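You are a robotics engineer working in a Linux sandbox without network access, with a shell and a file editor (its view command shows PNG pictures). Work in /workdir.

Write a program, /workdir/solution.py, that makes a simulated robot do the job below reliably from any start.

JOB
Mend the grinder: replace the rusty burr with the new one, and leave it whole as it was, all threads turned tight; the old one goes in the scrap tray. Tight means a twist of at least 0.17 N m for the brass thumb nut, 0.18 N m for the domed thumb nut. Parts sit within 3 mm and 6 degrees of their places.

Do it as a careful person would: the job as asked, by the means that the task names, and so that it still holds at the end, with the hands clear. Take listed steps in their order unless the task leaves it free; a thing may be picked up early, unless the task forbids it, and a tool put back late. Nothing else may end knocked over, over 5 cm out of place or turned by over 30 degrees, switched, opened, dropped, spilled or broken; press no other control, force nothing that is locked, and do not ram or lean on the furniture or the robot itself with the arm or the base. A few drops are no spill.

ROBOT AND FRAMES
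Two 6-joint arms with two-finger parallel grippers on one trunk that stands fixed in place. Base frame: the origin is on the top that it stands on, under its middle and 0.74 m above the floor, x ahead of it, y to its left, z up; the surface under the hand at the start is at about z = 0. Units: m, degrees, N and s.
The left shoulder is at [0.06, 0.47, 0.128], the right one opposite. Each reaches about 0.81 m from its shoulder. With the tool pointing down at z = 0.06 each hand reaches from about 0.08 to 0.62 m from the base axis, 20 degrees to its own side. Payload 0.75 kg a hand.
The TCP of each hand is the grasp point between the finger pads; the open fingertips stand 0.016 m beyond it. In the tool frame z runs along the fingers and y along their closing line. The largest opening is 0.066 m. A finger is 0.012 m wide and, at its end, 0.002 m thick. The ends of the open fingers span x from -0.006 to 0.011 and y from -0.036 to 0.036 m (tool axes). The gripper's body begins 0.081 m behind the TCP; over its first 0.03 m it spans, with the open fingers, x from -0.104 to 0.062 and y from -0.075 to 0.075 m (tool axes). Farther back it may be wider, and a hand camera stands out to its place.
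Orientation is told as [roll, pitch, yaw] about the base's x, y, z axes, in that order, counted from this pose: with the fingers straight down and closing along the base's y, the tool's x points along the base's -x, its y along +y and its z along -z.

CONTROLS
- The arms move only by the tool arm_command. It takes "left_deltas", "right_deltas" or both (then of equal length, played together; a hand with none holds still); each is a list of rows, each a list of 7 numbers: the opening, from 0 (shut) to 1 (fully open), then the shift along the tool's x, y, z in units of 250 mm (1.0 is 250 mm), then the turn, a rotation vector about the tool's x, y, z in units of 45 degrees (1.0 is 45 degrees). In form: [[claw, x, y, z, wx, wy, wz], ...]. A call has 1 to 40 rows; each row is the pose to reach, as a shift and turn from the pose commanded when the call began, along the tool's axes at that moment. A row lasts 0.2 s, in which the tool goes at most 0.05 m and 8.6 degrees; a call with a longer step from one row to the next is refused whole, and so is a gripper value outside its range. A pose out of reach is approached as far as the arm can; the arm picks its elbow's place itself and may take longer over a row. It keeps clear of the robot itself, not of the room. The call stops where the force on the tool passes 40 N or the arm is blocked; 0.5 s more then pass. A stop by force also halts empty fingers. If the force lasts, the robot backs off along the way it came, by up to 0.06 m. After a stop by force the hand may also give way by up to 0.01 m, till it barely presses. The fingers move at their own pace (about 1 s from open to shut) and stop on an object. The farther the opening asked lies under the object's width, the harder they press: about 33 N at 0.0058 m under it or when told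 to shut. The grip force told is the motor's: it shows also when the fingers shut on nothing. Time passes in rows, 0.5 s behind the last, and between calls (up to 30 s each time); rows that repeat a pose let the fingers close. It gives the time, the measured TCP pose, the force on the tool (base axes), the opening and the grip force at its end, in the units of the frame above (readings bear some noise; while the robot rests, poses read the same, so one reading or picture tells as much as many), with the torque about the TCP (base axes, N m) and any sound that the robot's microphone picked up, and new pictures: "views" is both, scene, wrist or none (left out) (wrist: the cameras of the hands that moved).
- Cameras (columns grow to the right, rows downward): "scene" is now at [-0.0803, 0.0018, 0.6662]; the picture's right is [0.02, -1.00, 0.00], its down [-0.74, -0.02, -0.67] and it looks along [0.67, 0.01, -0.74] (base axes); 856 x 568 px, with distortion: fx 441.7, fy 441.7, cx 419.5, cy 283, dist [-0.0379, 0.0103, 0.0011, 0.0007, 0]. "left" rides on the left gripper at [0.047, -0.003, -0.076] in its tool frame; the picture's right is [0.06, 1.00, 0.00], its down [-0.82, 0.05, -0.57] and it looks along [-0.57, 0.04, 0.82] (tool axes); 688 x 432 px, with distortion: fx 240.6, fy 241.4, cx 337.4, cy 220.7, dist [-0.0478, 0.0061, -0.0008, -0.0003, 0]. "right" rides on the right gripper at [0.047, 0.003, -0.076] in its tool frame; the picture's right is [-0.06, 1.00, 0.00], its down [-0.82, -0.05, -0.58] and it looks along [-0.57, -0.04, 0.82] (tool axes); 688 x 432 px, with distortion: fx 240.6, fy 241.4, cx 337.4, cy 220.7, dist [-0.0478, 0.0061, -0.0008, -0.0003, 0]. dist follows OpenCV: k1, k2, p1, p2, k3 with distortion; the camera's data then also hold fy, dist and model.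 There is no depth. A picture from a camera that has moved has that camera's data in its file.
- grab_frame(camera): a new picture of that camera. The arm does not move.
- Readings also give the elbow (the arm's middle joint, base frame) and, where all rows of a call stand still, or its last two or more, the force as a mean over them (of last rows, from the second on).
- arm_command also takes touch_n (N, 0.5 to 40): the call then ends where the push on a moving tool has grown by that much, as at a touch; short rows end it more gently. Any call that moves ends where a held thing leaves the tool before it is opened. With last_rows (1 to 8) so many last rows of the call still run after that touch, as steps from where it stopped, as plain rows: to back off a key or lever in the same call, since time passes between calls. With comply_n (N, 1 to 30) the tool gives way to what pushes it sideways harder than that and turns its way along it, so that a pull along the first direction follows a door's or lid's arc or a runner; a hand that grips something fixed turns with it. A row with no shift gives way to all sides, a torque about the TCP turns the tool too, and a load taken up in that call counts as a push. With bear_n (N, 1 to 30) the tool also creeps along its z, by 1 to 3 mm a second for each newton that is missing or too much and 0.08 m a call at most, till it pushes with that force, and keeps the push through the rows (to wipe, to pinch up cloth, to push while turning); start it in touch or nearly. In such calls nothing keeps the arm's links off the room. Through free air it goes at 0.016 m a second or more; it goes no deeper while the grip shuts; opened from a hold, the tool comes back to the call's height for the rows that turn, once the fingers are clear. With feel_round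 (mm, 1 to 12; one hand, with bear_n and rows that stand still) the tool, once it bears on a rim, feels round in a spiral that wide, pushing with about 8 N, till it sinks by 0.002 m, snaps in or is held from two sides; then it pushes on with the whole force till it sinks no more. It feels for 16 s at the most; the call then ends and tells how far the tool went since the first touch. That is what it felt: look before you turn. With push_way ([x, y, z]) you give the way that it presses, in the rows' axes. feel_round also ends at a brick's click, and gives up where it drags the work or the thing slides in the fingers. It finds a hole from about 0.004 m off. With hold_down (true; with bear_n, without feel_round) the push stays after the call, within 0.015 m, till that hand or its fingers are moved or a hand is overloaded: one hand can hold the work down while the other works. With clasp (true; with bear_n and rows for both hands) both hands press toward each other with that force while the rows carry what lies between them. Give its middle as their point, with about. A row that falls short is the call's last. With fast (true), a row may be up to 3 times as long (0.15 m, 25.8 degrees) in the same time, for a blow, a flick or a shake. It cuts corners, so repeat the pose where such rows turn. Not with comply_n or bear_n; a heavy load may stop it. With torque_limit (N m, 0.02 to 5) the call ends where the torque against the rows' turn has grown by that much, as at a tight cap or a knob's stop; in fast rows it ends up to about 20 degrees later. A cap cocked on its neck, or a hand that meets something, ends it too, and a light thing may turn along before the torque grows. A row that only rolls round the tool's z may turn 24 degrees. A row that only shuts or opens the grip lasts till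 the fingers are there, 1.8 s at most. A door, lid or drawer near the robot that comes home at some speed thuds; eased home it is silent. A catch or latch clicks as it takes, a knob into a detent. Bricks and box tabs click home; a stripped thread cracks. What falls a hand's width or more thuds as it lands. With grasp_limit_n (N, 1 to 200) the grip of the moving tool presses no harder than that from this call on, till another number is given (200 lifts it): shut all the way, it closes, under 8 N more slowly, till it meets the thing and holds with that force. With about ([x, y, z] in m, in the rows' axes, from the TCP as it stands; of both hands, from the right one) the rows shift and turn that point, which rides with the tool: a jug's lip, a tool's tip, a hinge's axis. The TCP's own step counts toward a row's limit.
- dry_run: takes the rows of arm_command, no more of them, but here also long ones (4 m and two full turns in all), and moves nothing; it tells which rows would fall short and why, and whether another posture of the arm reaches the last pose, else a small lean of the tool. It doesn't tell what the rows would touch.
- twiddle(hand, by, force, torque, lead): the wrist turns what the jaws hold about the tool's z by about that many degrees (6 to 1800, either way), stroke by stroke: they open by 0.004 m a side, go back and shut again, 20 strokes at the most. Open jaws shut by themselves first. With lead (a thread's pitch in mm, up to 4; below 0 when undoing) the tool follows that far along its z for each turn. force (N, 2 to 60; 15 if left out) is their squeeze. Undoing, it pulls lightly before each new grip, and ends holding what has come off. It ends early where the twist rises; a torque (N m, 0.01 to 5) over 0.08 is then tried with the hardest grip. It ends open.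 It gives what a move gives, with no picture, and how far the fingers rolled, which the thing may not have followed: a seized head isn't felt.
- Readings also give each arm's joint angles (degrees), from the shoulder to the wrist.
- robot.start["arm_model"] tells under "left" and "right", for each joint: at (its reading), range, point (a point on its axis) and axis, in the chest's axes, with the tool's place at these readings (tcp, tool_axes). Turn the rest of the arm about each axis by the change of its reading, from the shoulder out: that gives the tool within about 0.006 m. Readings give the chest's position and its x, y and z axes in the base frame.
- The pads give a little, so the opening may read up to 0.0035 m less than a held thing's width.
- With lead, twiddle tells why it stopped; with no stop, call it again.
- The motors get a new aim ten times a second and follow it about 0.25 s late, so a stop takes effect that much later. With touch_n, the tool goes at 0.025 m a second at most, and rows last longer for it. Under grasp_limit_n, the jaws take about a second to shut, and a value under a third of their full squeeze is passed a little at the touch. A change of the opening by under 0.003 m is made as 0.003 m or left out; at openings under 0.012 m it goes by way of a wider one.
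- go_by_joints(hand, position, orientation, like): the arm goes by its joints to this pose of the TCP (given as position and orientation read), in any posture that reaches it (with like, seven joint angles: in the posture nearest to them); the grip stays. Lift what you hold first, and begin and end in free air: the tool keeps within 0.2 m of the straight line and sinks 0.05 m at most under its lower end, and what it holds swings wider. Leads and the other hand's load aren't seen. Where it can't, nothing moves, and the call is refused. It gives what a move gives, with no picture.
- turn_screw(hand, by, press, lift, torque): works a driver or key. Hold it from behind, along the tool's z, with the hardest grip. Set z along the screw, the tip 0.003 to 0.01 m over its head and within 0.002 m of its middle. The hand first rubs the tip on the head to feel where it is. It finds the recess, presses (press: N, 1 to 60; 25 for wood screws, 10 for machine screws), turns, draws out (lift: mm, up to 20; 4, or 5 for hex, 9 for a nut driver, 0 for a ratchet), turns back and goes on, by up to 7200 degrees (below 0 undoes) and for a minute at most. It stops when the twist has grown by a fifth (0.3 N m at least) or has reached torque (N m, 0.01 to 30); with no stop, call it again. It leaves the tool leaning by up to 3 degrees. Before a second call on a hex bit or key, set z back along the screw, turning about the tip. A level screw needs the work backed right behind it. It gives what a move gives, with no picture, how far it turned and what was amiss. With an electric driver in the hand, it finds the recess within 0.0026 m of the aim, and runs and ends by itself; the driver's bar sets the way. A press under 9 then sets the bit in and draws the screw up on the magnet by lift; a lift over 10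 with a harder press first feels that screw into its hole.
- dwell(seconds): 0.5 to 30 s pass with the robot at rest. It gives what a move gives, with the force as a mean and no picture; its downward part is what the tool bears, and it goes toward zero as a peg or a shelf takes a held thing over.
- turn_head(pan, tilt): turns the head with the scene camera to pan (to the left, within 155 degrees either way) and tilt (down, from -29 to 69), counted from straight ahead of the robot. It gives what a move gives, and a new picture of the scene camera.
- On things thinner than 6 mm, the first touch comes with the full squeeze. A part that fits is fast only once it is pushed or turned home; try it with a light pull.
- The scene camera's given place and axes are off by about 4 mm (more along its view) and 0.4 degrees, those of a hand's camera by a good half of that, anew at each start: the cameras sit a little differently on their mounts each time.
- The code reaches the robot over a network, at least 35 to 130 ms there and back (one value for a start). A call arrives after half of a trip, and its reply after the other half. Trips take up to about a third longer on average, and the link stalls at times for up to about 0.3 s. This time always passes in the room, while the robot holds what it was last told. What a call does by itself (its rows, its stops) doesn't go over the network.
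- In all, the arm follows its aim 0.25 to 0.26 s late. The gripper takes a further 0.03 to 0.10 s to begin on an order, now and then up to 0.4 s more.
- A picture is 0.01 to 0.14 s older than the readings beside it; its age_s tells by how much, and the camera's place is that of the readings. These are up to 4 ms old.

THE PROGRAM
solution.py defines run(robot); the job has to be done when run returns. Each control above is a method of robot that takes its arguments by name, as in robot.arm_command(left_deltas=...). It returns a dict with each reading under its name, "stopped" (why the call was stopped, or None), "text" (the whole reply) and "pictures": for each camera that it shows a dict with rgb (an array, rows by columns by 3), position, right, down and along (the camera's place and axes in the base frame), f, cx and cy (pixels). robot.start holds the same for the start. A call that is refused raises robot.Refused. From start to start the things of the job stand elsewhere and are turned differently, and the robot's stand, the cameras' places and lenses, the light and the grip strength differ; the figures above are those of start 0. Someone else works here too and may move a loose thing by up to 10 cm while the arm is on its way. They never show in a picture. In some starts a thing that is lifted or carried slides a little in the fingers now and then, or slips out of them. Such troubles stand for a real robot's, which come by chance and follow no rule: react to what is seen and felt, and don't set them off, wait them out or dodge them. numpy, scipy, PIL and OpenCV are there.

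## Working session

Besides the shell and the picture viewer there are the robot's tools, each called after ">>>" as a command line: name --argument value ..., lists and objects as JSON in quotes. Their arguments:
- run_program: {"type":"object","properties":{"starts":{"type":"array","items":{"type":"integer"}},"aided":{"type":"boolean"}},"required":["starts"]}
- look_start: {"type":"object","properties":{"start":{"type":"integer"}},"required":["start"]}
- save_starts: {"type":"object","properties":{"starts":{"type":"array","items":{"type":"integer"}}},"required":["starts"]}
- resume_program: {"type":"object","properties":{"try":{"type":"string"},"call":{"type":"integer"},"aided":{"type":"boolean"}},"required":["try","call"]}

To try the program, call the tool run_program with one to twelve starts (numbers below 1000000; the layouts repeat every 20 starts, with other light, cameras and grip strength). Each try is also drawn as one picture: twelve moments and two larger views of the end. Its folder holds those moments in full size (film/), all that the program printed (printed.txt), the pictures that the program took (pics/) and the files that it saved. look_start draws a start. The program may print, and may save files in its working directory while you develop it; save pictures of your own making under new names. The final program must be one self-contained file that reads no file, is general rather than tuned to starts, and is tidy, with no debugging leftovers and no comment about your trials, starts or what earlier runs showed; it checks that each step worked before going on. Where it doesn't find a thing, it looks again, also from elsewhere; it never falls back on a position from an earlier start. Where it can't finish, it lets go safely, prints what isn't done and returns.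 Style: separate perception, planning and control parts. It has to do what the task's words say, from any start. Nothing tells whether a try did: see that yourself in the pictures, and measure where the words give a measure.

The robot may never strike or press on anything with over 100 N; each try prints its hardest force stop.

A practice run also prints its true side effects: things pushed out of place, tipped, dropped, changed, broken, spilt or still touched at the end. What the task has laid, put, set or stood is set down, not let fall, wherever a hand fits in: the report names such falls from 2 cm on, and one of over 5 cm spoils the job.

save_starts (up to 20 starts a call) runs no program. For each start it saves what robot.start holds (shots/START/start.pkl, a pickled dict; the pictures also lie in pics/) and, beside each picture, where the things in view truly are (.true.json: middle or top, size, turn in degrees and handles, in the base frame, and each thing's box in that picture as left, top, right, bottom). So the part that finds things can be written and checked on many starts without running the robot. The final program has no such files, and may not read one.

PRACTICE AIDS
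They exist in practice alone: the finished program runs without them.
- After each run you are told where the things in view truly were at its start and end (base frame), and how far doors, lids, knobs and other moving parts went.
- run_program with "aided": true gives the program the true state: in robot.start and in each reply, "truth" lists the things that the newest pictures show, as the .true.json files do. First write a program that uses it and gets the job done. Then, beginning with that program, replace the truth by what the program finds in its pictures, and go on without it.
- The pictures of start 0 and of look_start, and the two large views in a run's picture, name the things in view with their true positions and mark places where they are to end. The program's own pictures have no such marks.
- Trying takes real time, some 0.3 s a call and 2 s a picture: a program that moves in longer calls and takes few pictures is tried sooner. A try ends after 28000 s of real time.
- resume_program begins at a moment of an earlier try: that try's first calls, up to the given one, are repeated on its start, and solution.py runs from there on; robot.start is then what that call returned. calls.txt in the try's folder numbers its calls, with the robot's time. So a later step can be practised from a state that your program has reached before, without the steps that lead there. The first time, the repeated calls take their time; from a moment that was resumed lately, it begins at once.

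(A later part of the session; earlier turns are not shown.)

```bash
cd /workdir/dev; cat p3a_chain.py p3b_plan.py
```

```text
# ======================================================================================
# Planning
# ======================================================================================

class Chain:
    """The kinematics of one arm."""

    def __init__(self, reading, side):
        model = reading["arm_model"][side]
        chest = pose(reading["chest position"], nearest_axes(np.array(reading["chest axes"]).T))
        self.used = [i for i, axis in enumerate(model["axis"]) if np.linalg.norm(axis) > 0.5]
        self.zero = np.array(model["at"])[self.used]
        self.limits = np.array(model["range"])[self.used]
        self.points = carry(chest, np.array(model["point"])[self.used])
        self.axes = np.array(model["axis"])[self.used] @ chest[:3, :3].T
        self.axes /= np.linalg.norm(self.axes, axis=1)[:, None]
        self.shoulder = self.points[0, :2]
        self.tool = chest @ pose(model["tcp"], nearest_axes(np.array(model["tool_axes"]).T))

    def links(self, joints):
        """The tool's pose, a point on each joint's axis, and the axes."""
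        motion, points, axes = np.eye(4), [], []
        for point, axis, angle in zip(self.points, self.axes, joints - self.zero):
            points.append(carry(motion, point))
            axes.append(motion[:3, :3] @ axis)
            motion = motion @ pivot(point, axis * angle)
        return motion @ self.tool, np.array(points), np.array(axes)

    def tool_at(self, joints):
        return self.links(joints)[0]

    def forward(self, joints):
        """The tool's pose, and its step for one degree of each joint."""
        tool, points, axes = self.links(joints)
        return tool, np.vstack([np.radians(np.cross(axes, tool[:3, 3] - points)).T, axes.T])

    def blend(self, start, end, shares):
        """Joint angles along a way on which the tool's height and its distance from the shoulder change evenly."""
        def polar(tool):
            return np.array([np.linalg.norm(tool[:2, 3] - self.shoulder), tool[2, 3]])

        first, last = polar(self.tool_at(start)), polar(self.tool_at(end))
        for share in shares:
            joints = start + share * (end - start)
            tool, jacobian = self.forward(joints)
            outward, upward = first + share * (last - first) - polar(tool)
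            miss = np.r_[outward * (tool[:2, 3] - self.shoulder) / polar(tool)[0], upward, 0, 0, 0]
            yield joints + self.step(jacobian, miss)

    @staticmethod
    def step(jacobian, miss):
        """The change of the joints that makes up a small miss of the tool."""
        scale = np.array([200.0] * 3 + [1.0] * 3)
        jacobian = jacobian * scale[:, None]
        return np.linalg.solve(jacobian.T @ jacobian + 1e-4 * np.eye(6), jacobian.T @ (miss * scale))

    def solve(self, target, joints):
        """Joint angles near the given ones that reach the target, or None."""
        joints = np.array(joints, float)
        for _ in range(20):
            tool, jacobian = self.forward(joints)
            miss = difference(target, tool)
            if np.abs(miss[:3]).max() < 2.5e-5 and np.abs(miss[3:]).max() < 0.005:
                return joints
            step = self.step(jacobian, miss)
            joints += step * min(1.0, 30 / np.abs(step).max())
            joints[2] = max(joints[2], self.limits[2, 0] + 4)
        return None


PAD = np.array([0.0, 0.0, 0.010])
FINGERTIPS = np.array([[0.008, 0.0, 0.016], [-0.002, 0.0, 0.016]])
HOVER = 0.045
STEEP_LEANS = (48, -38, 38, -28, 25, -15, 0)


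@lru_cache(maxsize=None)
def hand_shape(opening):
    """The fingers and, with some margin, the gripper's body and the wrist, in the tool frame."""
    return Shape([*[Lump(hull) for hull in Fingers(opening).hulls],
                  block(0.03, opening / 2 + 0.035, (-0.081, -0.056)), block((0.03, 0.066), 0.025, (-0.09, -0.062)),
                  block((-0.107, 0.065), 0.079, (-0.14, -0.077)), lathe([(0.05, -0.25), (0.05, -0.14)], sides=8)])


def grasp_for(kind, yaw, lean=0.0):
    """The tool's pose in the frame of an upright part that it grips."""
    axes = tool_axes(yaw, lean)
    drop = -((FINGERTIPS - PAD) @ axes[2]).min()
    return pose((kind.tip + drop) * UP - axes @ PAD, axes)


def grip_frame(thing):
    """The frame from which grasps are counted: a part that stands about upright is gripped as if it stood level."""
    return thing.frame if tilt_of(thing.frame) > 13 else levelled(thing.frame)


@dataclass
class Grasp:
    """Which arm grips a part, the tool's pose in the part's frame, and the part's width there."""
    arm: object
    frame: np.ndarray
    girth: float

    def tool(self, thing, height=0.0):
        """The tool's pose at a height on the steepest way in that keeps the part between the fingers."""
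        tool = grip_frame(thing) @ self.frame
        way = UP - tool[2, 1] * tool[:3, 1]
        return shifted(tool, height * way / way[2])


@dataclass
class Turning:
    """How a hand turns a nut: between two yaws, sweep apart, of which first is the anticlockwise one."""
    first: float
    sweep: float
    strain: float

    def used(self, yaw):
        """How far a hand at this yaw has got along the clockwise stroke."""
        return wrap(self.first - self.sweep / 2 - yaw) + self.sweep / 2


class Planner:
    """Chooses arms, grips, places and ways. Goals are "seat", "tray", "aside" and "between" (the arms)."""

    def __init__(self, world, arms):
        self.world, self.arms = world, arms
        self.turnings = {}      # the strokes chosen for this step, by arm and nut

    def next_step(self):
        """The part to move next and its goal, or None when the job is done. What has strayed is fetched first."""
        world, self.turnings = self.world, {}
        strays = [thing for thing in world.things if thing.astray]
        covers = [thing.cover for thing in world.things if thing.buried]
        stripped = [thing for thing in world.stack if thing.seated and (covers or not world.old_burr.placed)]
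        steps = [(thing, "aside") for thing in [thing for thing in strays if thing.raised] + stripped + covers]
        steps += [(thing, "seat") for thing in (world.old_burr, world.new_burr, *world.stack[::-1]) if not thing.placed]
        handy = (thing for thing in strays if not steps[0][0].astray and self.plan_move(thing, "aside", None))
        thing, goal = next(chain(((thing, "aside") for thing in handy), steps), (None, None))
        return thing and (thing, "tray" if thing is world.old_burr else goal)

    def plan_move(self, thing, goal, busy_arm):
        """The part, goal and grasp of a step, or of a move that makes the step possible; None if there is none."""
        for aim in [] if thing.fallen else [goal, "between"]:
            grasp = self.plan_take(thing, aim, busy_arm)
            if grasp is not None:
                return thing, aim, grasp
            self.world.shunned.append((thing.kind.shape, thing.frame))
        for other in self.world.loose_near(thing, 0.05):
            self.world.shunned.append((other.kind.shape, other.frame))
            standing = other is not thing and not other.fallen
            grasp = self.plan_take(other, "aside", busy_arm) if standing else self.plan_rescue(other)
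            if grasp is not None:
                return other, "aside", grasp
        return None

    def joints_for(self, arm, tool):
        """True joint angles for a pose of the tool, or None where it is out of easy reach."""
        way = tool[:2, 3] - arm.chain.shoulder
        if not 0.16 < np.linalg.norm(way) < 0.72:
            return None
        bearing, senses = np.degrees(np.arctan2(way[1], way[0])), np.sign(arm.chain.axes[:, 2])
        roll = wrap(yaw_of(tool[:3, :3] @ TOOL_DOWN) - bearing)
        joints = arm.chain.solve(tool, [senses[0] * bearing, 20, 70, 0, 85, senses[5] * roll])
        if joints is None:
            return None
        joints[5] = wrap(joints[5])
        read, limits = joints - arm.offsets, arm.chain.limits
        within = (read > limits[:, 0] + [8, 8, 14, 8, 8, 6]).all() and (read < limits[:, 1] - 6).all()
        return joints if within and abs(joints[3]) < 75 and joints[4] > 20 else None

    def gap(self, arm, joints, opening, cloud, load=None):
        """The least room round the hand, the forearm and a load (shape, pose in the tool frame)."""
        tool, points, _ = arm.chain.links(joints)
        gaps = []
        for shape, frame in [(hand_shape(round(opening, 3)), tool)] + ([(load[0], tool @ load[1])] if load else []):
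            corners = carry(frame, shape.corners)
            gaps += [shape.clearance(carry(inverse(frame), cloud)).min(),
                     (corners[:, 2] - self.world.level(corners, -0.004)).min()]
        elbow, forearm = points[2], points[4] - points[2]
        high = cloud[cloud[:, 2] > min(elbow[2], points[4, 2]) - 0.08] - elbow
        along = np.clip(high @ forearm / (forearm @ forearm), 0, 1)
        return min(*gaps, np.linalg.norm(high - along[:, None] * forearm, axis=1).min(initial=1) - 0.045)

    def strain(self, arm, tool, lift, opening, cloud, load=None):
        """How awkward it is to stand at a pose and rise from it; infinite where that cannot be done."""
        tips = carry(tool, FINGERTIPS)
        tool = shifted(tool, max(0.002 if load else 0.0, (self.world.level(tips) + 0.002 - tips[:, 2]).max()) * UP)
        low = self.joints_for(arm, tool)
        high = None if low is None else self.joints_for(arm, shifted(tool, lift * UP))
        if high is None or any(self.gap(arm, joints, opening, cloud, load) < 0.0005
                               for joints in (low, (low + high) / 2)):
            return np.inf
        beside = carry(inverse(tool), cloud[cloud[:, 2] > tool[2, 3] - 0.012])
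        crowding = max(0.0, 0.015 - hand_shape(round(opening + 0.02, 3)).clearance(beside).min())
        return 0.05 * abs(low[5]) + 0.1 * abs(low[3]) + max(0.0, 40 - high[2]) + 1000 * crowding

    def turning(self, arm, thing):
        if (arm, thing) not in self.turnings:
            self.turnings[arm, thing] = self.plan_turning(arm, thing)
        return self.turnings[arm, thing]

    def plan_turning(self, arm, thing):
        """The widest stroke with which an arm can turn a nut on its thread, or None."""
        kind, seat, cloud = thing.kind, self.world.seat(thing), self.world.cloud(thing)
        cloud = cloud[cloud[:, 2] > seat[2, 3] + 0.004]
        tool = upright(*seat[:3, 3]) @ grasp_for(kind, 0)
        low = self.joints_for(arm, tool)
        high = self.joints_for(arm, shifted(tool, kind.clear * UP))
        if low is None or high is None:
            return None
        rolls, sense = np.arange(-160, 161, 5), np.sign(arm.chain.axes[5, 2])
        free = [self.gap(arm, np.r_[low[:5], sense * roll], kind.opening, cloud) > 0.002 for roll in rolls]
        for count in range(37, 8, -1):
            middles = [(rolls[i] + rolls[i + count - 1]) / 2 for i in range(len(rolls) - count + 1)
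                       if all(free[i:i + count])]
            if middles:
                sweep = 5.0 * (count - 1)
                return Turning(min(middles, key=abs) + sweep / 2 - sense * low[5], sweep, max(0.0, 40 - high[2]))
        return None

    def parking(self, arm, thing, for_both=False, reserve=True):
        """Free poses on the board for a part, the handiest first."""
        world, kind = self.world, thing.kind
        taken = [carry(frame, shape.cloud) for shape, frame in world.solids(thing) + world.fixtures]
        if reserve and world.hopper.seated and thing is not world.hopper:
            for other in self.arms:
                places = self.parking(other, world.hopper, reserve=False)
                taken += [carry(frame, HOPPER.cloud) for _, frame in places[:1]]
        if world.new_burr.frame is not None and thing is not world.new_burr:
            taken.append(carry(world.new_burr.frame, circle(0.032, 0, 24)[:, :3]))
        taken += [carry(frame, shape.cloud) for shape, frame in world.shunned]
        taken = cKDTree(np.vstack(taken)[:, :2])
        footprint = kind.shape.cloud[::len(kind.shape.cloud) // 100 + 1]
        spots = world.floor_spots(0.02)
        spots = spots[(spots[:, 0] > 0.1) & (np.abs(spots[:, 1]) < 0.56)]
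        reach = [distance_across(spots, other.chain.shoulder) for other in (self.arms if for_both else [arm])]
        handy = (np.max(reach, 0) < 0.62) & (np.min(reach, 0) > 0.2)
        spots, reach = spots[handy], np.max(reach, 0)[handy]
        options = []
        for heading in headings(360, 90) if kind is CRANK_KIND else [np.eye(4)]:
            axes = world.body[:3, :3] @ heading[:3, :3]
            points = spots[:, None] + footprint @ axes.T
            room = taken.query(points[..., :2])[0].min(1, initial=1)
            on_board = world.on_board(points, 0.004 if kind is HOPPER_KIND else 0.02).all(1)
            cost = np.linalg.norm(spots[:, :2] - world.seat(thing)[:2, 3], axis=1) + 8 * np.clip(0.04 - room, 0, 1)
            cost += 0.03 * abs(wrap(yaw_of(heading))) / 90 + 2 * np.clip(reach - 0.44, 0, 1) + 0.2 * ~on_board
            fits = (on_board | ~world.on_board(points, -0.025).any(1)) & (room > 0.012)
            options += [(100 * price, pose(spot, axes)) for price, spot in zip(cost[fits], spots[fits])]
        return sorted(options, key=lambda option: option[0])

    @staticmethod
    def ways_to_stand(kind, held, place):
        """Poses for a part on a place, with their prices: upright, or as near to that as the hand can lean."""
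        if tilt_of(TOOL_DOWN @ held[:3, :3]) < 36:
            return [(0, place)] if kind.yaws else [(0, place @ heading) for heading in headings(360, 15)]
        leans = sorted(STEEP_LEANS, key=lambda lean: tilt_of(tool_axes(0, lean) @ held[:3, :3]) + 0.2 * abs(lean))[:2]
        middle = np.r_[carry(place, kind.shape.middle)[:2], place[2, 3]]
        rests = [kind.resting(tool_axes(yaw, lean) @ held[:3, :3]) for lean in leans for yaw in range(0, 360, 30)]
        return [(3 * tilt_of(rest), shifted(rest, middle)) for rest in rests]

    def plan_put(self, arm, thing, held, goal):
        """The pose to give a part that lies in the tool as held, with its strain; None where there is none."""
        kind, world, cloud = thing.kind, self.world, self.world.cloud(thing)
        if goal == "seat" and tilt_of(TOOL_DOWN @ held[:3, :3]) > (6 if kind.thread else 36):
            return None
        if goal == "seat" and kind.thread:
            turning = self.turning(arm, thing)
            if turning is None:
                return None
            return turning.strain, pose(world.seat(thing)[:3, 3], tool_axes(turning.first) @ held[:3, :3])
        if goal == "seat":
            places, lift, load = [(0, world.seat(thing))], kind.clear, None
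        elif goal == "tray":
            places, lift, load = [(0, upright(*world.tray[:2, 3], TRAY_FLOOR))], HOVER, None
        else:
            places, lift, load = self.parking(arm, thing, goal == "between")[:100], HOVER, (kind.shape, held)
        options = [(price + extra, frame) for price, place in places
                   for extra, frame in self.ways_to_stand(kind, held, place)]
        best = None
        for price, frame in sorted(options, key=lambda option: option[0]):
            if best is not None and best[0] < price + 2:
                break
            strain = price + self.strain(arm, frame @ inverse(held), lift, kind.opening, cloud, load)
            if strain < (np.inf if best is None else best[0]) and (goal != "between" or self.shared(thing, frame)):
                best = strain, frame
        return best

    def shared(self, thing, frame):
        """Whether both arms could take a part from this pose, straight from above."""
        kind, cloud = thing.kind, self.world.cloud(thing)
        return all(any(np.isfinite(self.strain(arm, frame @ grasp_for(kind, yaw), HOVER, kind.opening + 0.01, cloud))
                       for yaw in kind.yaws or range(0, 360, 60)) for arm in self.arms)

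    def plan_knob(self, busy_arm):
        """The arm and the pose of its tool in which shutting the fingers centres the crank's knob, or None."""
        place = self.world.seat(self.world.crank) @ pose((*KNOB[:2], 0))
        cloud = self.world.cloud()
        options = [(abs(lean) + (0 if arm is busy_arm else 15)
                    + self.strain(arm, tool, KNOB_KIND.clear, FULL_OPENING, cloud), arm, tool)
                   for arm in self.arms for lean in (0, 10, 20, 30, -10, -20)
                   for tool in (place @ grasp_for(KNOB_KIND, yaw, lean) for yaw in (90, -90))]
        strain, arm, tool = min(options, key=lambda option: option[0])
        return (arm, tool) if np.isfinite(strain) else None

    def grips(self, arm, thing, lean):
        """The grasps with which an arm can take a standing part, with their strains, the easiest first."""
        kind, cloud = thing.kind, self.world.cloud(thing)
        if thing.seated and kind.thread:
            turning = None if lean else self.turning(arm, thing)
            if turning is None:
                return []
            return [(turning.strain, Grasp(arm, grasp_for(kind, turning.first - yaw_of(thing.frame)), kind.girth))]
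        grasps = [Grasp(arm, grasp_for(kind, yaw, lean), kind.girth) for yaw in kind.yaws or range(0, 360, 15)]
        lift = kind.clear if thing.seated else HOVER
        options = [(self.strain(arm, grasp.tool(thing), lift, kind.opening, cloud), grasp) for grasp in grasps]
        options = sorted((option for option in options if np.isfinite(option[0])), key=lambda option: option[0])
        return options if kind.yaws else options[:1]

    def plan_take(self, thing, goal, busy_arm):
        """The grasp that brings a standing part to its goal in one go, or None."""
        best, least = None, np.inf
        for lean in (0, 10, -10, 20, -20, 30, -30):
            for arm in self.arms:
                price = abs(lean) + (0 if arm is busy_arm else 4)
                for strain, grasp in self.grips(arm, thing, lean) if price < least else []:
                    put = self.plan_put(arm, thing, inverse(grasp.frame), goal) if price + strain < least else None
                    if put is not None and price + strain + put[0] < least:
                        best, least = grasp, price + strain + put[0]
        return best

    @staticmethod
    def rough_grasps(thing):
        """All ways to pinch a part however it lies: (price, the tool's pose, girth).

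        The price grows with the tilt that is left after setting it down, and where the pads meet it at a slant.
        """
        points, axis = carry(thing.frame, thing.kind.shape.cloud), thing.frame[:3, 2]
        flat = axis if abs(axis[2]) < 0.9 else thing.frame[:3, 0]
        heading = np.degrees(np.arctan2(flat[1], flat[0]))
        for (rank, handle), skew, lean in product(enumerate(thing.kind.handles), range(0, 360, 30), STEEP_LEANS):
            axes = tool_axes(heading + skew, lean)
            tool = pose(carry(thing.frame, handle) - axes @ PAD, axes)
            tool = shifted(tool, max(0.0, points[:, 2].min() + 0.003 - carry(tool, FINGERTIPS)[:, 2].min()) * UP)
            x, y, z = (carry(inverse(tool), points) - FINGERTIPS.mean(0)).T
            pinched = y[(z < 0) & (np.abs(x) < 0.005 - 0.28 * z)]
            if len(pinched) and 0.012 < np.ptp(pinched) < FULL_OPENING - FINGER_ROOM:
                slant = abs(axes[:, 1] @ axis)
                price = 3 * tilt_of(TOOL_DOWN @ axes.T @ thing.frame[:3, :3]) + 600 * slant * (1.1 - slant) + 10 * rank
                yield price, tool @ pose((0, (pinched.min() + pinched.max()) / 2, 0)), np.ptp(pinched) - 0.002

    def plan_rescue(self, thing):
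        """The grasp with which a fallen or hemmed-in part is best brought into the open and stood up, or None."""
        cloud, options = self.world.cloud(), []
        for price, tool, girth in sorted(self.rough_grasps(thing), key=lambda option: option[0]):
            for arm in self.arms if len(options) < 8 else []:
                strain = self.strain(arm, tool, HOVER, girth + FINGER_ROOM, cloud)
                if np.isfinite(strain):
                    options.append((price + strain, Grasp(arm, inverse(grip_frame(thing)) @ tool, girth)))
        for _, grasp in sorted(options, key=lambda option: option[0]):
            if self.plan_put(grasp.arm, thing, inverse(grasp.frame), "aside") is not None:
                return grasp
        return None

    def lookouts(self, arm, point, distance, margin):
        """Poses of the tool from which its camera has a point in clear view, the easiest first."""
        cloud, solids, options = self.world.cloud(), self.world.solids(), []
        for lean, stretch in ((0, 1), (15, 1), (30, 1), (20, 1.2), (35, 1.2), (50, 1.3)):
            for yaw in range(0, 360, 30):
                axes = tool_axes(yaw, lean)
                eye = point - stretch * distance * axes @ turn([0, -18, 0]) @ UP
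                tool = pose(eye - axes @ arm.mount[:3, 3], axes)
                joints = self.joints_for(arm, tool)
                if joints is not None and self.gap(arm, joints, FULL_OPENING, cloud) > margin:
                    hidden = hidden_by(solids, eye, point[None] + [0, 0, 0.01])[0]
                    strain = 0.1 * abs(joints[5]) + 0.5 * max(0, 40 - joints[2])
                    options.append((lean + 100 * (stretch - 1) + strain + 60 * hidden, tool))
        return [tool for _, tool in sorted(options, key=lambda option: option[0])]

    def route(self, arm, tool, opening, load=None, margin=0.014):
        """Joint angles to pass on the shortest clear way to a pose of the tool."""
        start, end, cloud = arm.joints + arm.offsets, self.joints_for(arm, tool), self.world.cloud()
        if end is None:
            raise Trouble(f"the {arm.side} arm cannot reach {tool[:3, 3].round(3)}")
        ends = [(arm.chain.tool_at(joints)[:3, 3], self.gap(arm, joints, opening, cloud, load))
                for joints in (start, end)]

        def raised(joints, z):
            """The pose of these joints at another height, drawn in toward the shoulder as far as it must be."""
            frame = arm.chain.tool_at(joints)
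            inward = np.r_[arm.chain.shoulder - frame[:2, 3], 0]
            for share in (0, 0.04, 0.08, 0.15, 0.25):
                found = arm.chain.solve(shifted(frame, share * inward + (z - frame[2, 3]) * UP), joints)
                if found is not None and found[2] - arm.offsets[2] > arm.chain.limits[2, 0] + 12 and found[4] < 120:
                    return found
            return joints

        def is_clear(a, b, growth):
            count = int(np.abs((b - a) * [1, 1, 1, 0.4, 0.4, 0.25]).max() / 1.2) + 2
            coarse_first = sorted(range(1, count), key=lambda index: -(index & -index))
            for joints in arm.chain.blend(a, b, np.array(coarse_first) / (count - 1)):
                position = arm.chain.tool_at(joints)[:3, 3]
                need = min(margin, *(room - 0.002 + growth * np.linalg.norm(position - point) for point, room in ends))
                if self.gap(arm, joints, opening, cloud, load) < need:
                    return False
            return True

        heights = [point[2] for point, _ in ends]
        ways = [[]]
        for z in np.r_[max(heights), np.arange(min(heights) + 0.015, 0.36, 0.025)]:
            ways += [[raised(start + share * (end - start), z)] for share in (0, 0.3, 0.5, 0.7, 1)]
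            ways += [[raised(start + share * (end - start), z) for share in shares] for shares in ((0, 1), (0.2, 0.8))]
            ways.append([raised(joints, z) for joints in (start, (start + end) / [4, 2, 2, 2, 2, 2], end)])

        def length(way):
            points = [arm.chain.tool_at(joints)[:3, 3] for joints in (start, *way, end)]
            return np.linalg.norm(np.diff(points, axis=0), axis=1).sum() + 0.02 * len(way)

        ways.sort(key=length)
        for growth in (0.2, 0.05, 0.0):
            for way in ways:
                if all(is_clear(a, b, growth) for a, b in zip([start, *way], [*way, end])):
                    return [*way, end]
        raise Trouble(f"the {arm.side} arm has no clear way to {tool[:3, 3].round(3)}")
```

```bash
cd /workdir/dev; cat p4_arm.py; sed -n 1,330p p5_job.py
```

```text
# ======================================================================================
# Control: the arms
# ======================================================================================

class Arm:
    """One arm. Its true pose is the read one, put right by joint offsets that are learnt from pictures.

    Friction holds each joint till its command leads it by some slack; the commands make up for that.
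    """

    NEGLIGIBLE = np.array([0.03, 0.04, 0.04, 0.10, 0.10, 0.15])

    def __init__(self, rig, side):
        self.rig, self.side = rig, side
        self.chain = Chain(rig.reading, side)
        self.offsets, self.lead = np.zeros(6), np.zeros(6)
        self.update()
        self.opening = min(self.width, FULL_OPENING)
        self.mount = inverse(self.pose) @ View(rig.reading["pictures"][side]).frame

    def read(self, name):
        return self.rig.reading[self.side + "_" + name]

    def update(self):
        """Takes the joint angles from the tool's read pose, which is given more finely than they are."""
        axes = Rotation.from_euler("xyz", self.read("orientation"), degrees=True).as_matrix() @ TOOL_DOWN
        coarse = np.array(self.read("joint angles"))[self.chain.used]
        fine = self.chain.solve(pose(self.read("position"), axes), coarse)
        self.joints = coarse if fine is None else fine

    @property
    def width(self):
        return self.read("grip_width")

    @property
    def pose(self):
        return self.chain.tool_at(self.joints + self.offsets)

    @property
    def yaw(self):
        return yaw_of(self.pose[:3, :3] @ TOOL_DOWN)

    def slack(self):
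        """How far each joint's command must lead it; the shoulder's friction grows with the reach."""
        reach = np.linalg.norm(self.pose[:2, 3] - self.chain.shoulder)
        return np.array([0.11, 0.1 + 0.95 * reach, 0.32, 0.04, 0.12, 0.05])

    def send(self, steps, openings=None, **options):
        """Plays poses, given from the commanded one, as the rows of one call; gives why it stopped, if it did."""
        openings = [self.opening] * len(steps) if openings is None else openings
        rows = [[float(value) for value in (opening / FULL_OPENING, *(step[:3, 3] / 0.25), *(turn_of(step) / 45))]
                for opening, step in zip(openings, steps)]
        self.opening, before = openings[-1], self.joints
        reply = self.rig.call("arm_command", **{self.side + "_deltas": rows}, **options)
        self.lead = np.zeros(6) if reply["stopped"] else self.lead + np.r_[(before - self.joints)[:5], 0]
        return reply["stopped"] or ("fell short of its aim" if "out of reach" in reply["text"] else None)

    def follow(self, path, touching=False):
        """Moves through true joint angles, a row each. In touch, what the joints fall short counts as a push."""
        before, slack = self.joints, self.slack()
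        origin = inverse(self.chain.tool_at(before + self.lead))
        reached, way, steps = before, np.zeros(6), []
        for wanted in np.array(path) - self.offsets:
            moves = np.abs(wanted - reached) > self.NEGLIGIBLE
            way, reached = np.where(moves, np.sign(wanted - reached), way), np.where(moves, wanted, reached)
            command = wanted + way * slack
            steps.append(origin @ self.chain.tool_at(command))
        stopped = self.send(steps)
        self.lead = command - self.joints
        if stopped:
            self.lead = np.zeros(6)
        elif not touching:
            went = way * (self.joints - before) > 0.1
            self.lead = np.where(went, way * slack, np.clip(self.lead, -slack, slack))
        return stopped

    def go(self, target, pace=0.012, touching=False):
        """Moves the tool along a straight line."""
        path = [self.joints + self.offsets]
        for frame in between(self.pose, target, pace):
            path.append(self.chain.solve(frame, path[-1]))
            if path[-1] is None:
                raise Trouble(f"the {self.side} arm cannot reach {target[:3, 3].round(3)}")
        return self.follow(path[1:], touching)

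    def swing(self, end, pace=0.025):
        """Moves evenly in all joints to the given true angles, starting and stopping gently."""
        start = self.joints + self.offsets
        frames = [self.chain.tool_at(joints) for joints in self.chain.blend(start, end, np.linspace(0, 1, 9))]
        steps = np.array([difference(b, a) for a, b in zip(frames, frames[1:])])
        need = 8 * (np.linalg.norm(steps.reshape(-1, 2, 3), axis=2) / [pace, 5.5]).max()
        if need > 36:
            return self.swing(next(self.chain.blend(start, end, [0.5])), pace) or self.swing(end, pace)
        shares = np.cumsum([0.5, *np.ones(int(need)), 0.5])
        return self.follow(list(self.chain.blend(start, end, shares / shares[-1])))

    def settle(self, target, side=0.0008, height=0.002, angle=1.0, tries=4):
        """Closes in on a pose in free air; gives why it stopped, if it did."""
        stopped = None
        for _ in range(tries):
            miss = difference(target, self.pose)
            if stopped or np.hypot(*miss[:2]) < side and abs(miss[2]) < height and np.linalg.norm(miss[3:]) < angle:
                break
            stopped = self.go(target)
        return stopped

    def relax(self):
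        """Takes the lead off the joints, so that the tool neither creeps nor pushes on what it touches."""
        if (np.abs(self.lead) > 0.3 * self.slack()).any():
            self.follow([self.joints + self.offsets])

    def set_opening(self, width):
        if width != self.opening:
            self.send([np.eye(4)], [width])

    def roll(self, keys, pace=23.5, **options):
        """Plays (opening, clockwise roll) keys in which the tool only turns about its own axis."""
        steps, openings, previous = [], [], 0.0
        for opening, angle in keys:
            count = max(1, int(np.ceil(abs(angle - previous) / pace)))
            steps += [upright(0, 0, 0, previous + (angle - previous) * i / count) for i in range(1, count + 1)]
            openings += [opening] * count
            previous = angle
        return self.send(steps, openings, **options)

    def picture(self):
        """A picture of the hand's camera, posed by the arm, with what the fingers cover marked."""
        view = View(self.rig.grab(self.side))
        view.frame = self.mount
        covered = np.zeros(view.covered.shape, np.uint8)
        for hull in Fingers(self.width).hulls:
            cv2.fillConvexPoly(covered, cv2.convexHull(view.project(hull).astype(np.int32)), 1)
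        view.covered = cv2.dilate(covered, np.ones((7, 7), np.uint8)) > 0
        view.frame = self.pose @ self.mount
        return view


class Rig:
    """The robot with its newest readings."""

    def __init__(self, robot):
        self.robot, self.reading = robot, dict(robot.start)
        self.arms = [Arm(self, side) for side in ("left", "right")]
        self.scene_shift = np.zeros(3)      # what the scene camera's given place is off by

    def call(self, name, **arguments):
        try:
            reply = getattr(self.robot, name)(**arguments)
        except self.robot.Refused as refusal:
            raise Trouble(f"the robot refused a move: {refusal}") from refusal
        self.reading.update(reply)
        for arm in self.arms:
            arm.update()
        return reply

    def grab(self, camera):
        return self.robot.grab_frame(camera=camera)["pictures"][camera]

    def look(self, pan, tilt):
        view = View(self.call("turn_head", pan=pan, tilt=tilt)["pictures"]["scene"])
        view.frame = shifted(view.frame, self.scene_shift)
        return view


# ======================================================================================
# Control: skills
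# ======================================================================================

class Worker:
    """Finds, takes, carries, fits and turns parts, and checks each step."""

    TIGHT = 0.29        # twist, beyond that of free turning, to which nuts are tightened

    def __init__(self, robot):
        self.rig = Rig(robot)
        self.arms = self.rig.arms
        self.world = World([arm.chain.shoulder for arm in self.arms])
        self.alignment = Alignment(self.world, self.arms)
        self.planner = Planner(self.world, self.arms)
        self.busy = None        # the arm that is away from its rest
        self.load = None        # the thing in its hand,
        self.held = None        # that thing's pose in the tool frame, and
        self.girth = 0.0        # its width between the pads

    # ---- moving about ----

    @staticmethod
    def rest_pose(arm):
        return pose((*(arm.chain.shoulder + [0.2, 0]), 0.29), tool_axes(0))

    def travel(self, arm, tool, margin=0.014):
        """Takes a hand to a pose by a clear way, after sending the other one to its rest."""
        if self.busy is not arm:
            self.rest()
        self.busy = arm
        load = (self.load.kind.shape, self.held) if self.load else None
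        for joints in self.planner.route(arm, tool, max(arm.opening, arm.width), load, margin):
            self.check(arm, arm.swing(joints, 0.025 if load else 0.032))

    def rest(self):
        if self.busy is not None:
            self.travel(self.busy, self.rest_pose(self.busy))
            self.busy = self.busy if self.load else None

    def move(self, arm, tool, pace=0.012):
        self.check(arm, arm.go(tool, pace))

    def feel(self, arm, tool, touching=True):
        """A short move in which the load may meet something; tells whether that stopped the arm."""
        stopped = arm.go(tool, touching=touching)
        self.check_grip(arm, stopped)
        return bool(stopped)

    def check_grip(self, arm, stopped=None):
        if self.load and (abs(arm.width - self.girth) > 0.006 or "left the tool" in (stopped or "")):
            thing, self.load = self.load, None
            thing.lose(arm.pose @ self.held)
            raise Lost(f"the {thing.name} slipped out of the hand")

    def check(self, arm, stopped=None):
        """Raises if the load has left the hand or the move was cut short."""
        self.check_grip(arm, stopped)
        if stopped:
            raise Trouble(f"the {arm.side} arm {stopped}")

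    # ---- looking ----

    def clear_view(self):
        for arm in self.arms:
            self.check(arm, arm.swing(self.planner.joints_for(arm, self.rest_pose(arm))))

    def survey(self):
        """Finds the grinder on its board, and aligns both arms and the scene camera to it."""
        world = self.world
        if not any(world.take_in(view) for view in self.bench_views()):
            raise Trouble("the grinder was not found on its board")
        self.alignment.forget_body()
        seen = world.body
        for arm in reversed(self.arms):
            self.align(arm)
        shift = difference(world.body, seen)[:3]
        self.rig.scene_shift, world.board = self.rig.scene_shift + shift, shifted(world.board, shift)

    def bench_views(self, count=6):
        for pan, tilt in ((0, 56), (-24, 58), (24, 58), (0, 68), (-48, 54), (48, 54))[:count]:
            self.rest()
            yield self.rig.look(pan, tilt)

    def close_views(self, point, distance, count=1):
        """Pictures of a point from the hands' cameras, each from another side."""
        taken = []
        for arm in sorted(self.arms, key=lambda arm: distance_across(point, arm.chain.shoulder)):
            for tool in self.planner.lookouts(arm, point, distance, 0.02) if len(taken) < count else []:
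                if len(taken) < count and all(np.linalg.norm(difference(tool, other)[3:]) > 70 for other in taken):
                    taken.append(tool)
                    self.travel(arm, tool)
                    arm.set_opening(FULL_OPENING)
                    view = arm.picture()
                    if point[2] > RAISED and not self.fix(arm, view, wide=True):
                        raise Trouble("the grinder is not where it was")
                    yield view

    def align(self, arm):
        """Learns where an arm's camera sits and what its joints are off by."""
        target = carry(self.world.body, [0, 0, 0.11])
        for tool in self.planner.lookouts(arm, target, 0.23, 0.045)[:5]:
            self.travel(arm, tool, 0.045)
            arm.set_opening(FULL_OPENING)
            view = arm.picture()
            view.covered[:] = False
            mount = camera_mount(view, arm.mount, arm.width)
            if mount is not None:
                arm.mount = mount
                if self.fix(arm, arm.picture(), wide=True, tries=60):
                    return
        raise Trouble(f"the {arm.side} hand's camera does not find the grinder")

    def fix(self, arm, view, wide=False, tries=12):
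        """Puts an arm's pose right by the grinder in its picture; tells whether that worked."""
        world, alignment = self.world, self.alignment
        unsure = [thing for thing in world.things if thing.seated and thing is not world.hopper]
        hints = [(thing.kind.shape, thing.frame) for thing in unsure if thing.kind.thread]
        others = [(thing.kind.shape, thing.frame) for thing in unsure if not thing.kind.thread]
        if self.load:
            others.append((self.load.kind.shape, arm.pose @ self.held))

        def look(shoved):
            doubt = alignment.grown(arm, shoved)
            return see_tool(view, arm.pose, alignment.pose_doubt(arm, doubt), world.grinder(*unsure), hints, others,
                            tries if shoved else 1), doubt

        match, doubt = look(shoved=False)
        if (wide or match.share < 0.76) and self.load is not world.hopper:
            rival = look(shoved=True)
            if rival[0].worth() > 1.15 * match.worth():
                match, doubt = rival
        if match.share < 0.5 or match.count < 16:
            return False
        alignment.correct(arm, match, doubt)
        view.frame = arm.pose @ arm.mount
        return True

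    def sight(self, arm, thing, wide=False):
        """Takes a picture of a resting part and puts its place right; tells whether it was there."""
        view, kind, solids = arm.picture(), thing.kind, self.world.solids(thing)
        pinned = thing.raised and self.fix(arm, view, wide) and thing.seated
        if pinned:
            thing.frame = pose((*self.world.seat(thing)[:2, 3], thing.frame[2, 3]), thing.frame[:3, :3])
        tilt = 0.7 + 0.25 * min(tilt_of(thing.frame), 12)
        angle = [2, 1, 5] if kind is CRANK_KIND and not thing.fallen else leeway(kind, tilt, 3)
        searches = [([0.005, 0.005, 0.003] if wide else 0.002, 0.55 if pinned else 0.4)]
        for shift, least in [([0.0008, 0.0008, 0.002], 0.36)] * bool(pinned) + searches:
            match = see_part(view, kind.shape, thing.frame, shift, angle, solids, 10 if wide else 1)
            for twin in [] if thing.seated else twins(kind, match.frame):
                rival = see_part(view, kind.shape, twin, 0.002, angle, solids)
                proofs = [evidence(view, self.world, thing, each.frame) for each in (match, rival)]
                match = rival if proofs[1] > 1.2 * proofs[0] + 0.5 else match
            if match.share > least and match.count >= 12:
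                thing.frame = match.frame
                return True
        return pinned and not kind.thread

    def sight_load(self, arm, view, floor=0.0):
        """Puts right where the load lies in the hand: it may have swung, or slid as far down as the floor."""
        kind = self.load.kind
        expected, pads = arm.pose @ self.held, arm.pose @ pose(PAD)
        guesses = [(1 - 15 * abs(slide), shifted(expected, -slide * UP)) for slide in (0, -0.004, 0.004, 0.008, 0.012)]
        guesses += [(0.9, pivot(pads[:3, 3], swing * pads[:3, 1]) @ expected) for swing in (-12, -6, 6, 12)]
        best, merit, lowest = None, 0.0, min(floor, expected[2, 3]) - 0.0025
        for trust, guess in guesses:
            match = see_load(view, kind.shape, guess, pads, bool(kind.yaws), self.world.grinder())
            if trust * match.share > 0.3 and trust ** 2 * match.worth() > merit and match.frame[2, 3] > lowest:
                best, merit = match, trust ** 2 * match.worth()
        if best is not None:
            self.held = inverse(arm.pose) @ best.frame
        return best is not None

    # ---- searching ----

    def search_views(self, last, zoom):
        """Pictures, each with the middle and the radius of what to search in it, beginning at a last known pose."""
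        points = carry(self.world.body, [(x, y, 0) for x, y in (
            (0.16, 0), (0.12, 0.2), (-0.08, 0.2), (-0.17, 0), (-0.08, -0.2), (0.12, -0.2), (0.02, -0.42), (0.02, 0.4))])
        for point in [] if last is None else [np.r_[last[:2, 3], BOARD_TOP]]:
            yield from ((view, point, 0.2) for view in self.close_views(point, 0.27 / zoom))
        yield from ((view, self.world.body[:3, 3], 1.0) for view in self.bench_views(3))
        for point in [*points, carry(self.world.body, [0, 0, 0.09])]:
            views = self.close_views(point, 0.24 / zoom, 3 if point[2] > RAISED else 1)
            yield from ((view, point, 0.17) for view in views)

    def suspects(self, thing, zoom):
        """Points at which a lost part seems to lie: likely ones as they are seen, then the best of the others."""
        doubtful = []
        for view, near, within in self.search_views(thing.last, zoom):
            for merit, match in part_guesses(view, self.world, thing, near, within)[:2]:
                point = carry(match.frame, thing.kind.shape.middle)
                if merit > 0.82:
                    yield point
                elif merit > 0.68:
                    doubtful.append((merit, point))
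        yield from (point for _, point in sorted(doubtful, key=lambda pair: -pair[0])[:5])

    def find(self, thing, zoom):
        """Looks for a part on its seat, round where it was lost, and all over the bench; tells whether it is found."""
        world, middle = self.world, thing.kind.shape.middle
        if thing.last is not None and distance_across(thing.last[:3, 3], world.seat(thing)[:3, 3]) < 0.03:
            for view in self.close_views(carry(world.seat(thing), middle), 0.18, 2):
                thing.frame = find_on_seat(view, world, thing)
                if thing.frame is not None:
                    thing.seated = True
                    return True
        checked = []
        for point in self.suspects(thing, zoom):
            if all(np.linalg.norm(point - other) > 0.02 for other in checked):
                checked.append(point)
                views = list(self.close_views(point, 0.14 / zoom + thing.kind.shape.radius, 2))
                thing.frame = recognise(views, world, thing, point)
                if thing.frame is not None:
                    return True
        return False

    def find_tray(self, views):
        frames = (find_tray(view, self.world) for view in views)
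        self.world.tray = next((frame for frame in frames if frame is not None), None)
        return self.world.tray is not None

    def find_all(self):
        """Finds whatever is lost, the larger parts first, except what may lie under a part that is still on."""
        world = self.world
        if world.tray is None and not self.find_tray(self.bench_views()):
            raise Impasse("the scrap tray was not found")
        for thing in sorted(world.things, key=lambda thing: -thing.kind.shape.radius):
            for zoom in (1, 1.3, 0.85, 1.15):
                if thing.frame is None and not thing.buried:
                    if self.find(thing, zoom):
                        thing.placed = thing is world.old_burr and world.in_tray(thing)
                    else:
                        thing.cover = world.cover_of(thing)
            if thing.frame is None and not thing.buried:
                raise Impasse(f"the {thing.name} was not found")

    # ---- taking ----

    def approach(self, thing, grasp):
        """Brings the open fingers round a part, steering by the hand's camera."""
        arm = grasp.arm
        if self.busy is not arm:
            self.rest()
        arm.set_opening(grasp.girth + FINGER_ROOM)
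        hover = min(thing.kind.clear, 0.06) if thing.seated else HOVER
        self.travel(arm, grasp.tool(thing, hover))
        for height in (0.022, 0.0):
            self.insist(arm, thing, wide=height > 0)
            arm.settle(grasp.tool(thing, arm.pose[2, 3] - grasp.tool(thing)[2, 3]), side=0.0025, angle=2)
            self.move(arm, grasp.tool(thing, height + 0.002), 0.008)
        self.sight(arm, thing)
        self.check(arm, arm.settle(grasp.tool(thing), side=0.001, height=0.0013))
        arm.relax()

    def insist(self, arm, thing, wide=False):
        """Sights a part, a second time if need be, or else gives it up as lost."""
        fallen = thing.fallen
        if not (self.sight(arm, thing, wide) or self.sight(arm, thing, wide=True)) or thing.fallen != fallen:
            thing.lose(thing.frame)
            raise Lost(f"the {thing.name} is not where it should be")

    def take(self, thing, grasp):
        """Grips a part, undoing it if it is a nut on its thread, and lifts it clear."""
        arm, kind, world = grasp.arm, thing.kind, self.world
        self.approach(thing, grasp)
        threaded = thing.seated or thing is world.hopper and thing.raised
        clear = world.seat(thing)[2, 3] + kind.clear if threaded else thing.frame[2, 3] + 0.022
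        thing.placed = False
        if thing is world.dome and thing.seated:
            world.crank.frame = world.seat(world.crank) @ CRANK_SAG
        if thing.seated and kind.thread:
            self.unscrew(arm, thing)
        else:
            arm.set_opening(0.0)
            self.held = inverse(arm.pose) @ thing.frame
            if thing.seated and not any(self.comes_off(arm, 0.004, limit + kind.weight) for limit in (13, 20)):
                raise Trouble(f"the {thing.name} is stuck")
        self.load, self.girth, thing.frame, thing.seated = thing, grasp.girth, None, False
        self.check(arm)
        thing.last = thing.cover = None
        self.lift(arm, clear)
        self.sight_load(arm, arm.picture())
        self.lift(arm, clear)

    def comes_off(self, arm, step, limit):
        """Pulls at what the hand grips, step by step up to a limit of force; tells whether it rose."""
        start = arm.pose
        for aim in step * np.arange(1, 13):
            stopped = arm.go(shifted(start, aim * UP), touching=True)
            rise, pull = arm.pose[2, 3] - start[2, 3], -arm.read("wrist_force")[2]
            drags = distance_across(arm.pose[:3, 3], start[:3, 3]) > step + rise
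            if stopped or drags or pull > limit + 5 * (rise > 0.0015) and rise < aim - 0.0008:
                break
            if rise > 0.004:
                return True
        arm.relax()
        return False

    def lift(self, arm, z):
        """Raises the load straight up till its underside is at z."""
        line = arm.pose
        for _ in range(8):
            rise = z - (arm.pose @ self.held)[2, 3]
            if rise < 0.003:
                return
            self.move(arm, pose((*line[:2, 3], arm.pose[2, 3] + min(rise, 0.03)), line[:3, :3]), 0.008)
            if arm.read("wrist_force")[2] < -14 - self.load.kind.weight:
                arm.relax()
                self.wiggle(arm)
        raise Trouble(f"the {self.load.name} does not come free")

    # ---- putting ----

    def tool_for(self, frame, height=0.0):
        """The pose of the tool that holds the load at a height over a pose."""
        return shifted(frame, height * UP) @ inverse(self.held)

    def height_over(self, arm, frame):
        return (arm.pose @ self.held)[2, 3] - frame[2, 3]

    def lower(self, arm, frame, gate=None):
        """Lowers the load toward a pose till it bears on something."""
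        aim, idle = self.height_over(arm, frame), 0
        while aim > -0.022 and idle < 4:
            before = self.height_over(arm, frame)
            wary = before < 0.016 or gate is not None and -0.024 < before - gate < 0.012
            step = 0.0025 if wary else 0.006
            touching = before < (gate or 0.004) + step
            aim = (min(aim, before) if touching else before) - step
```

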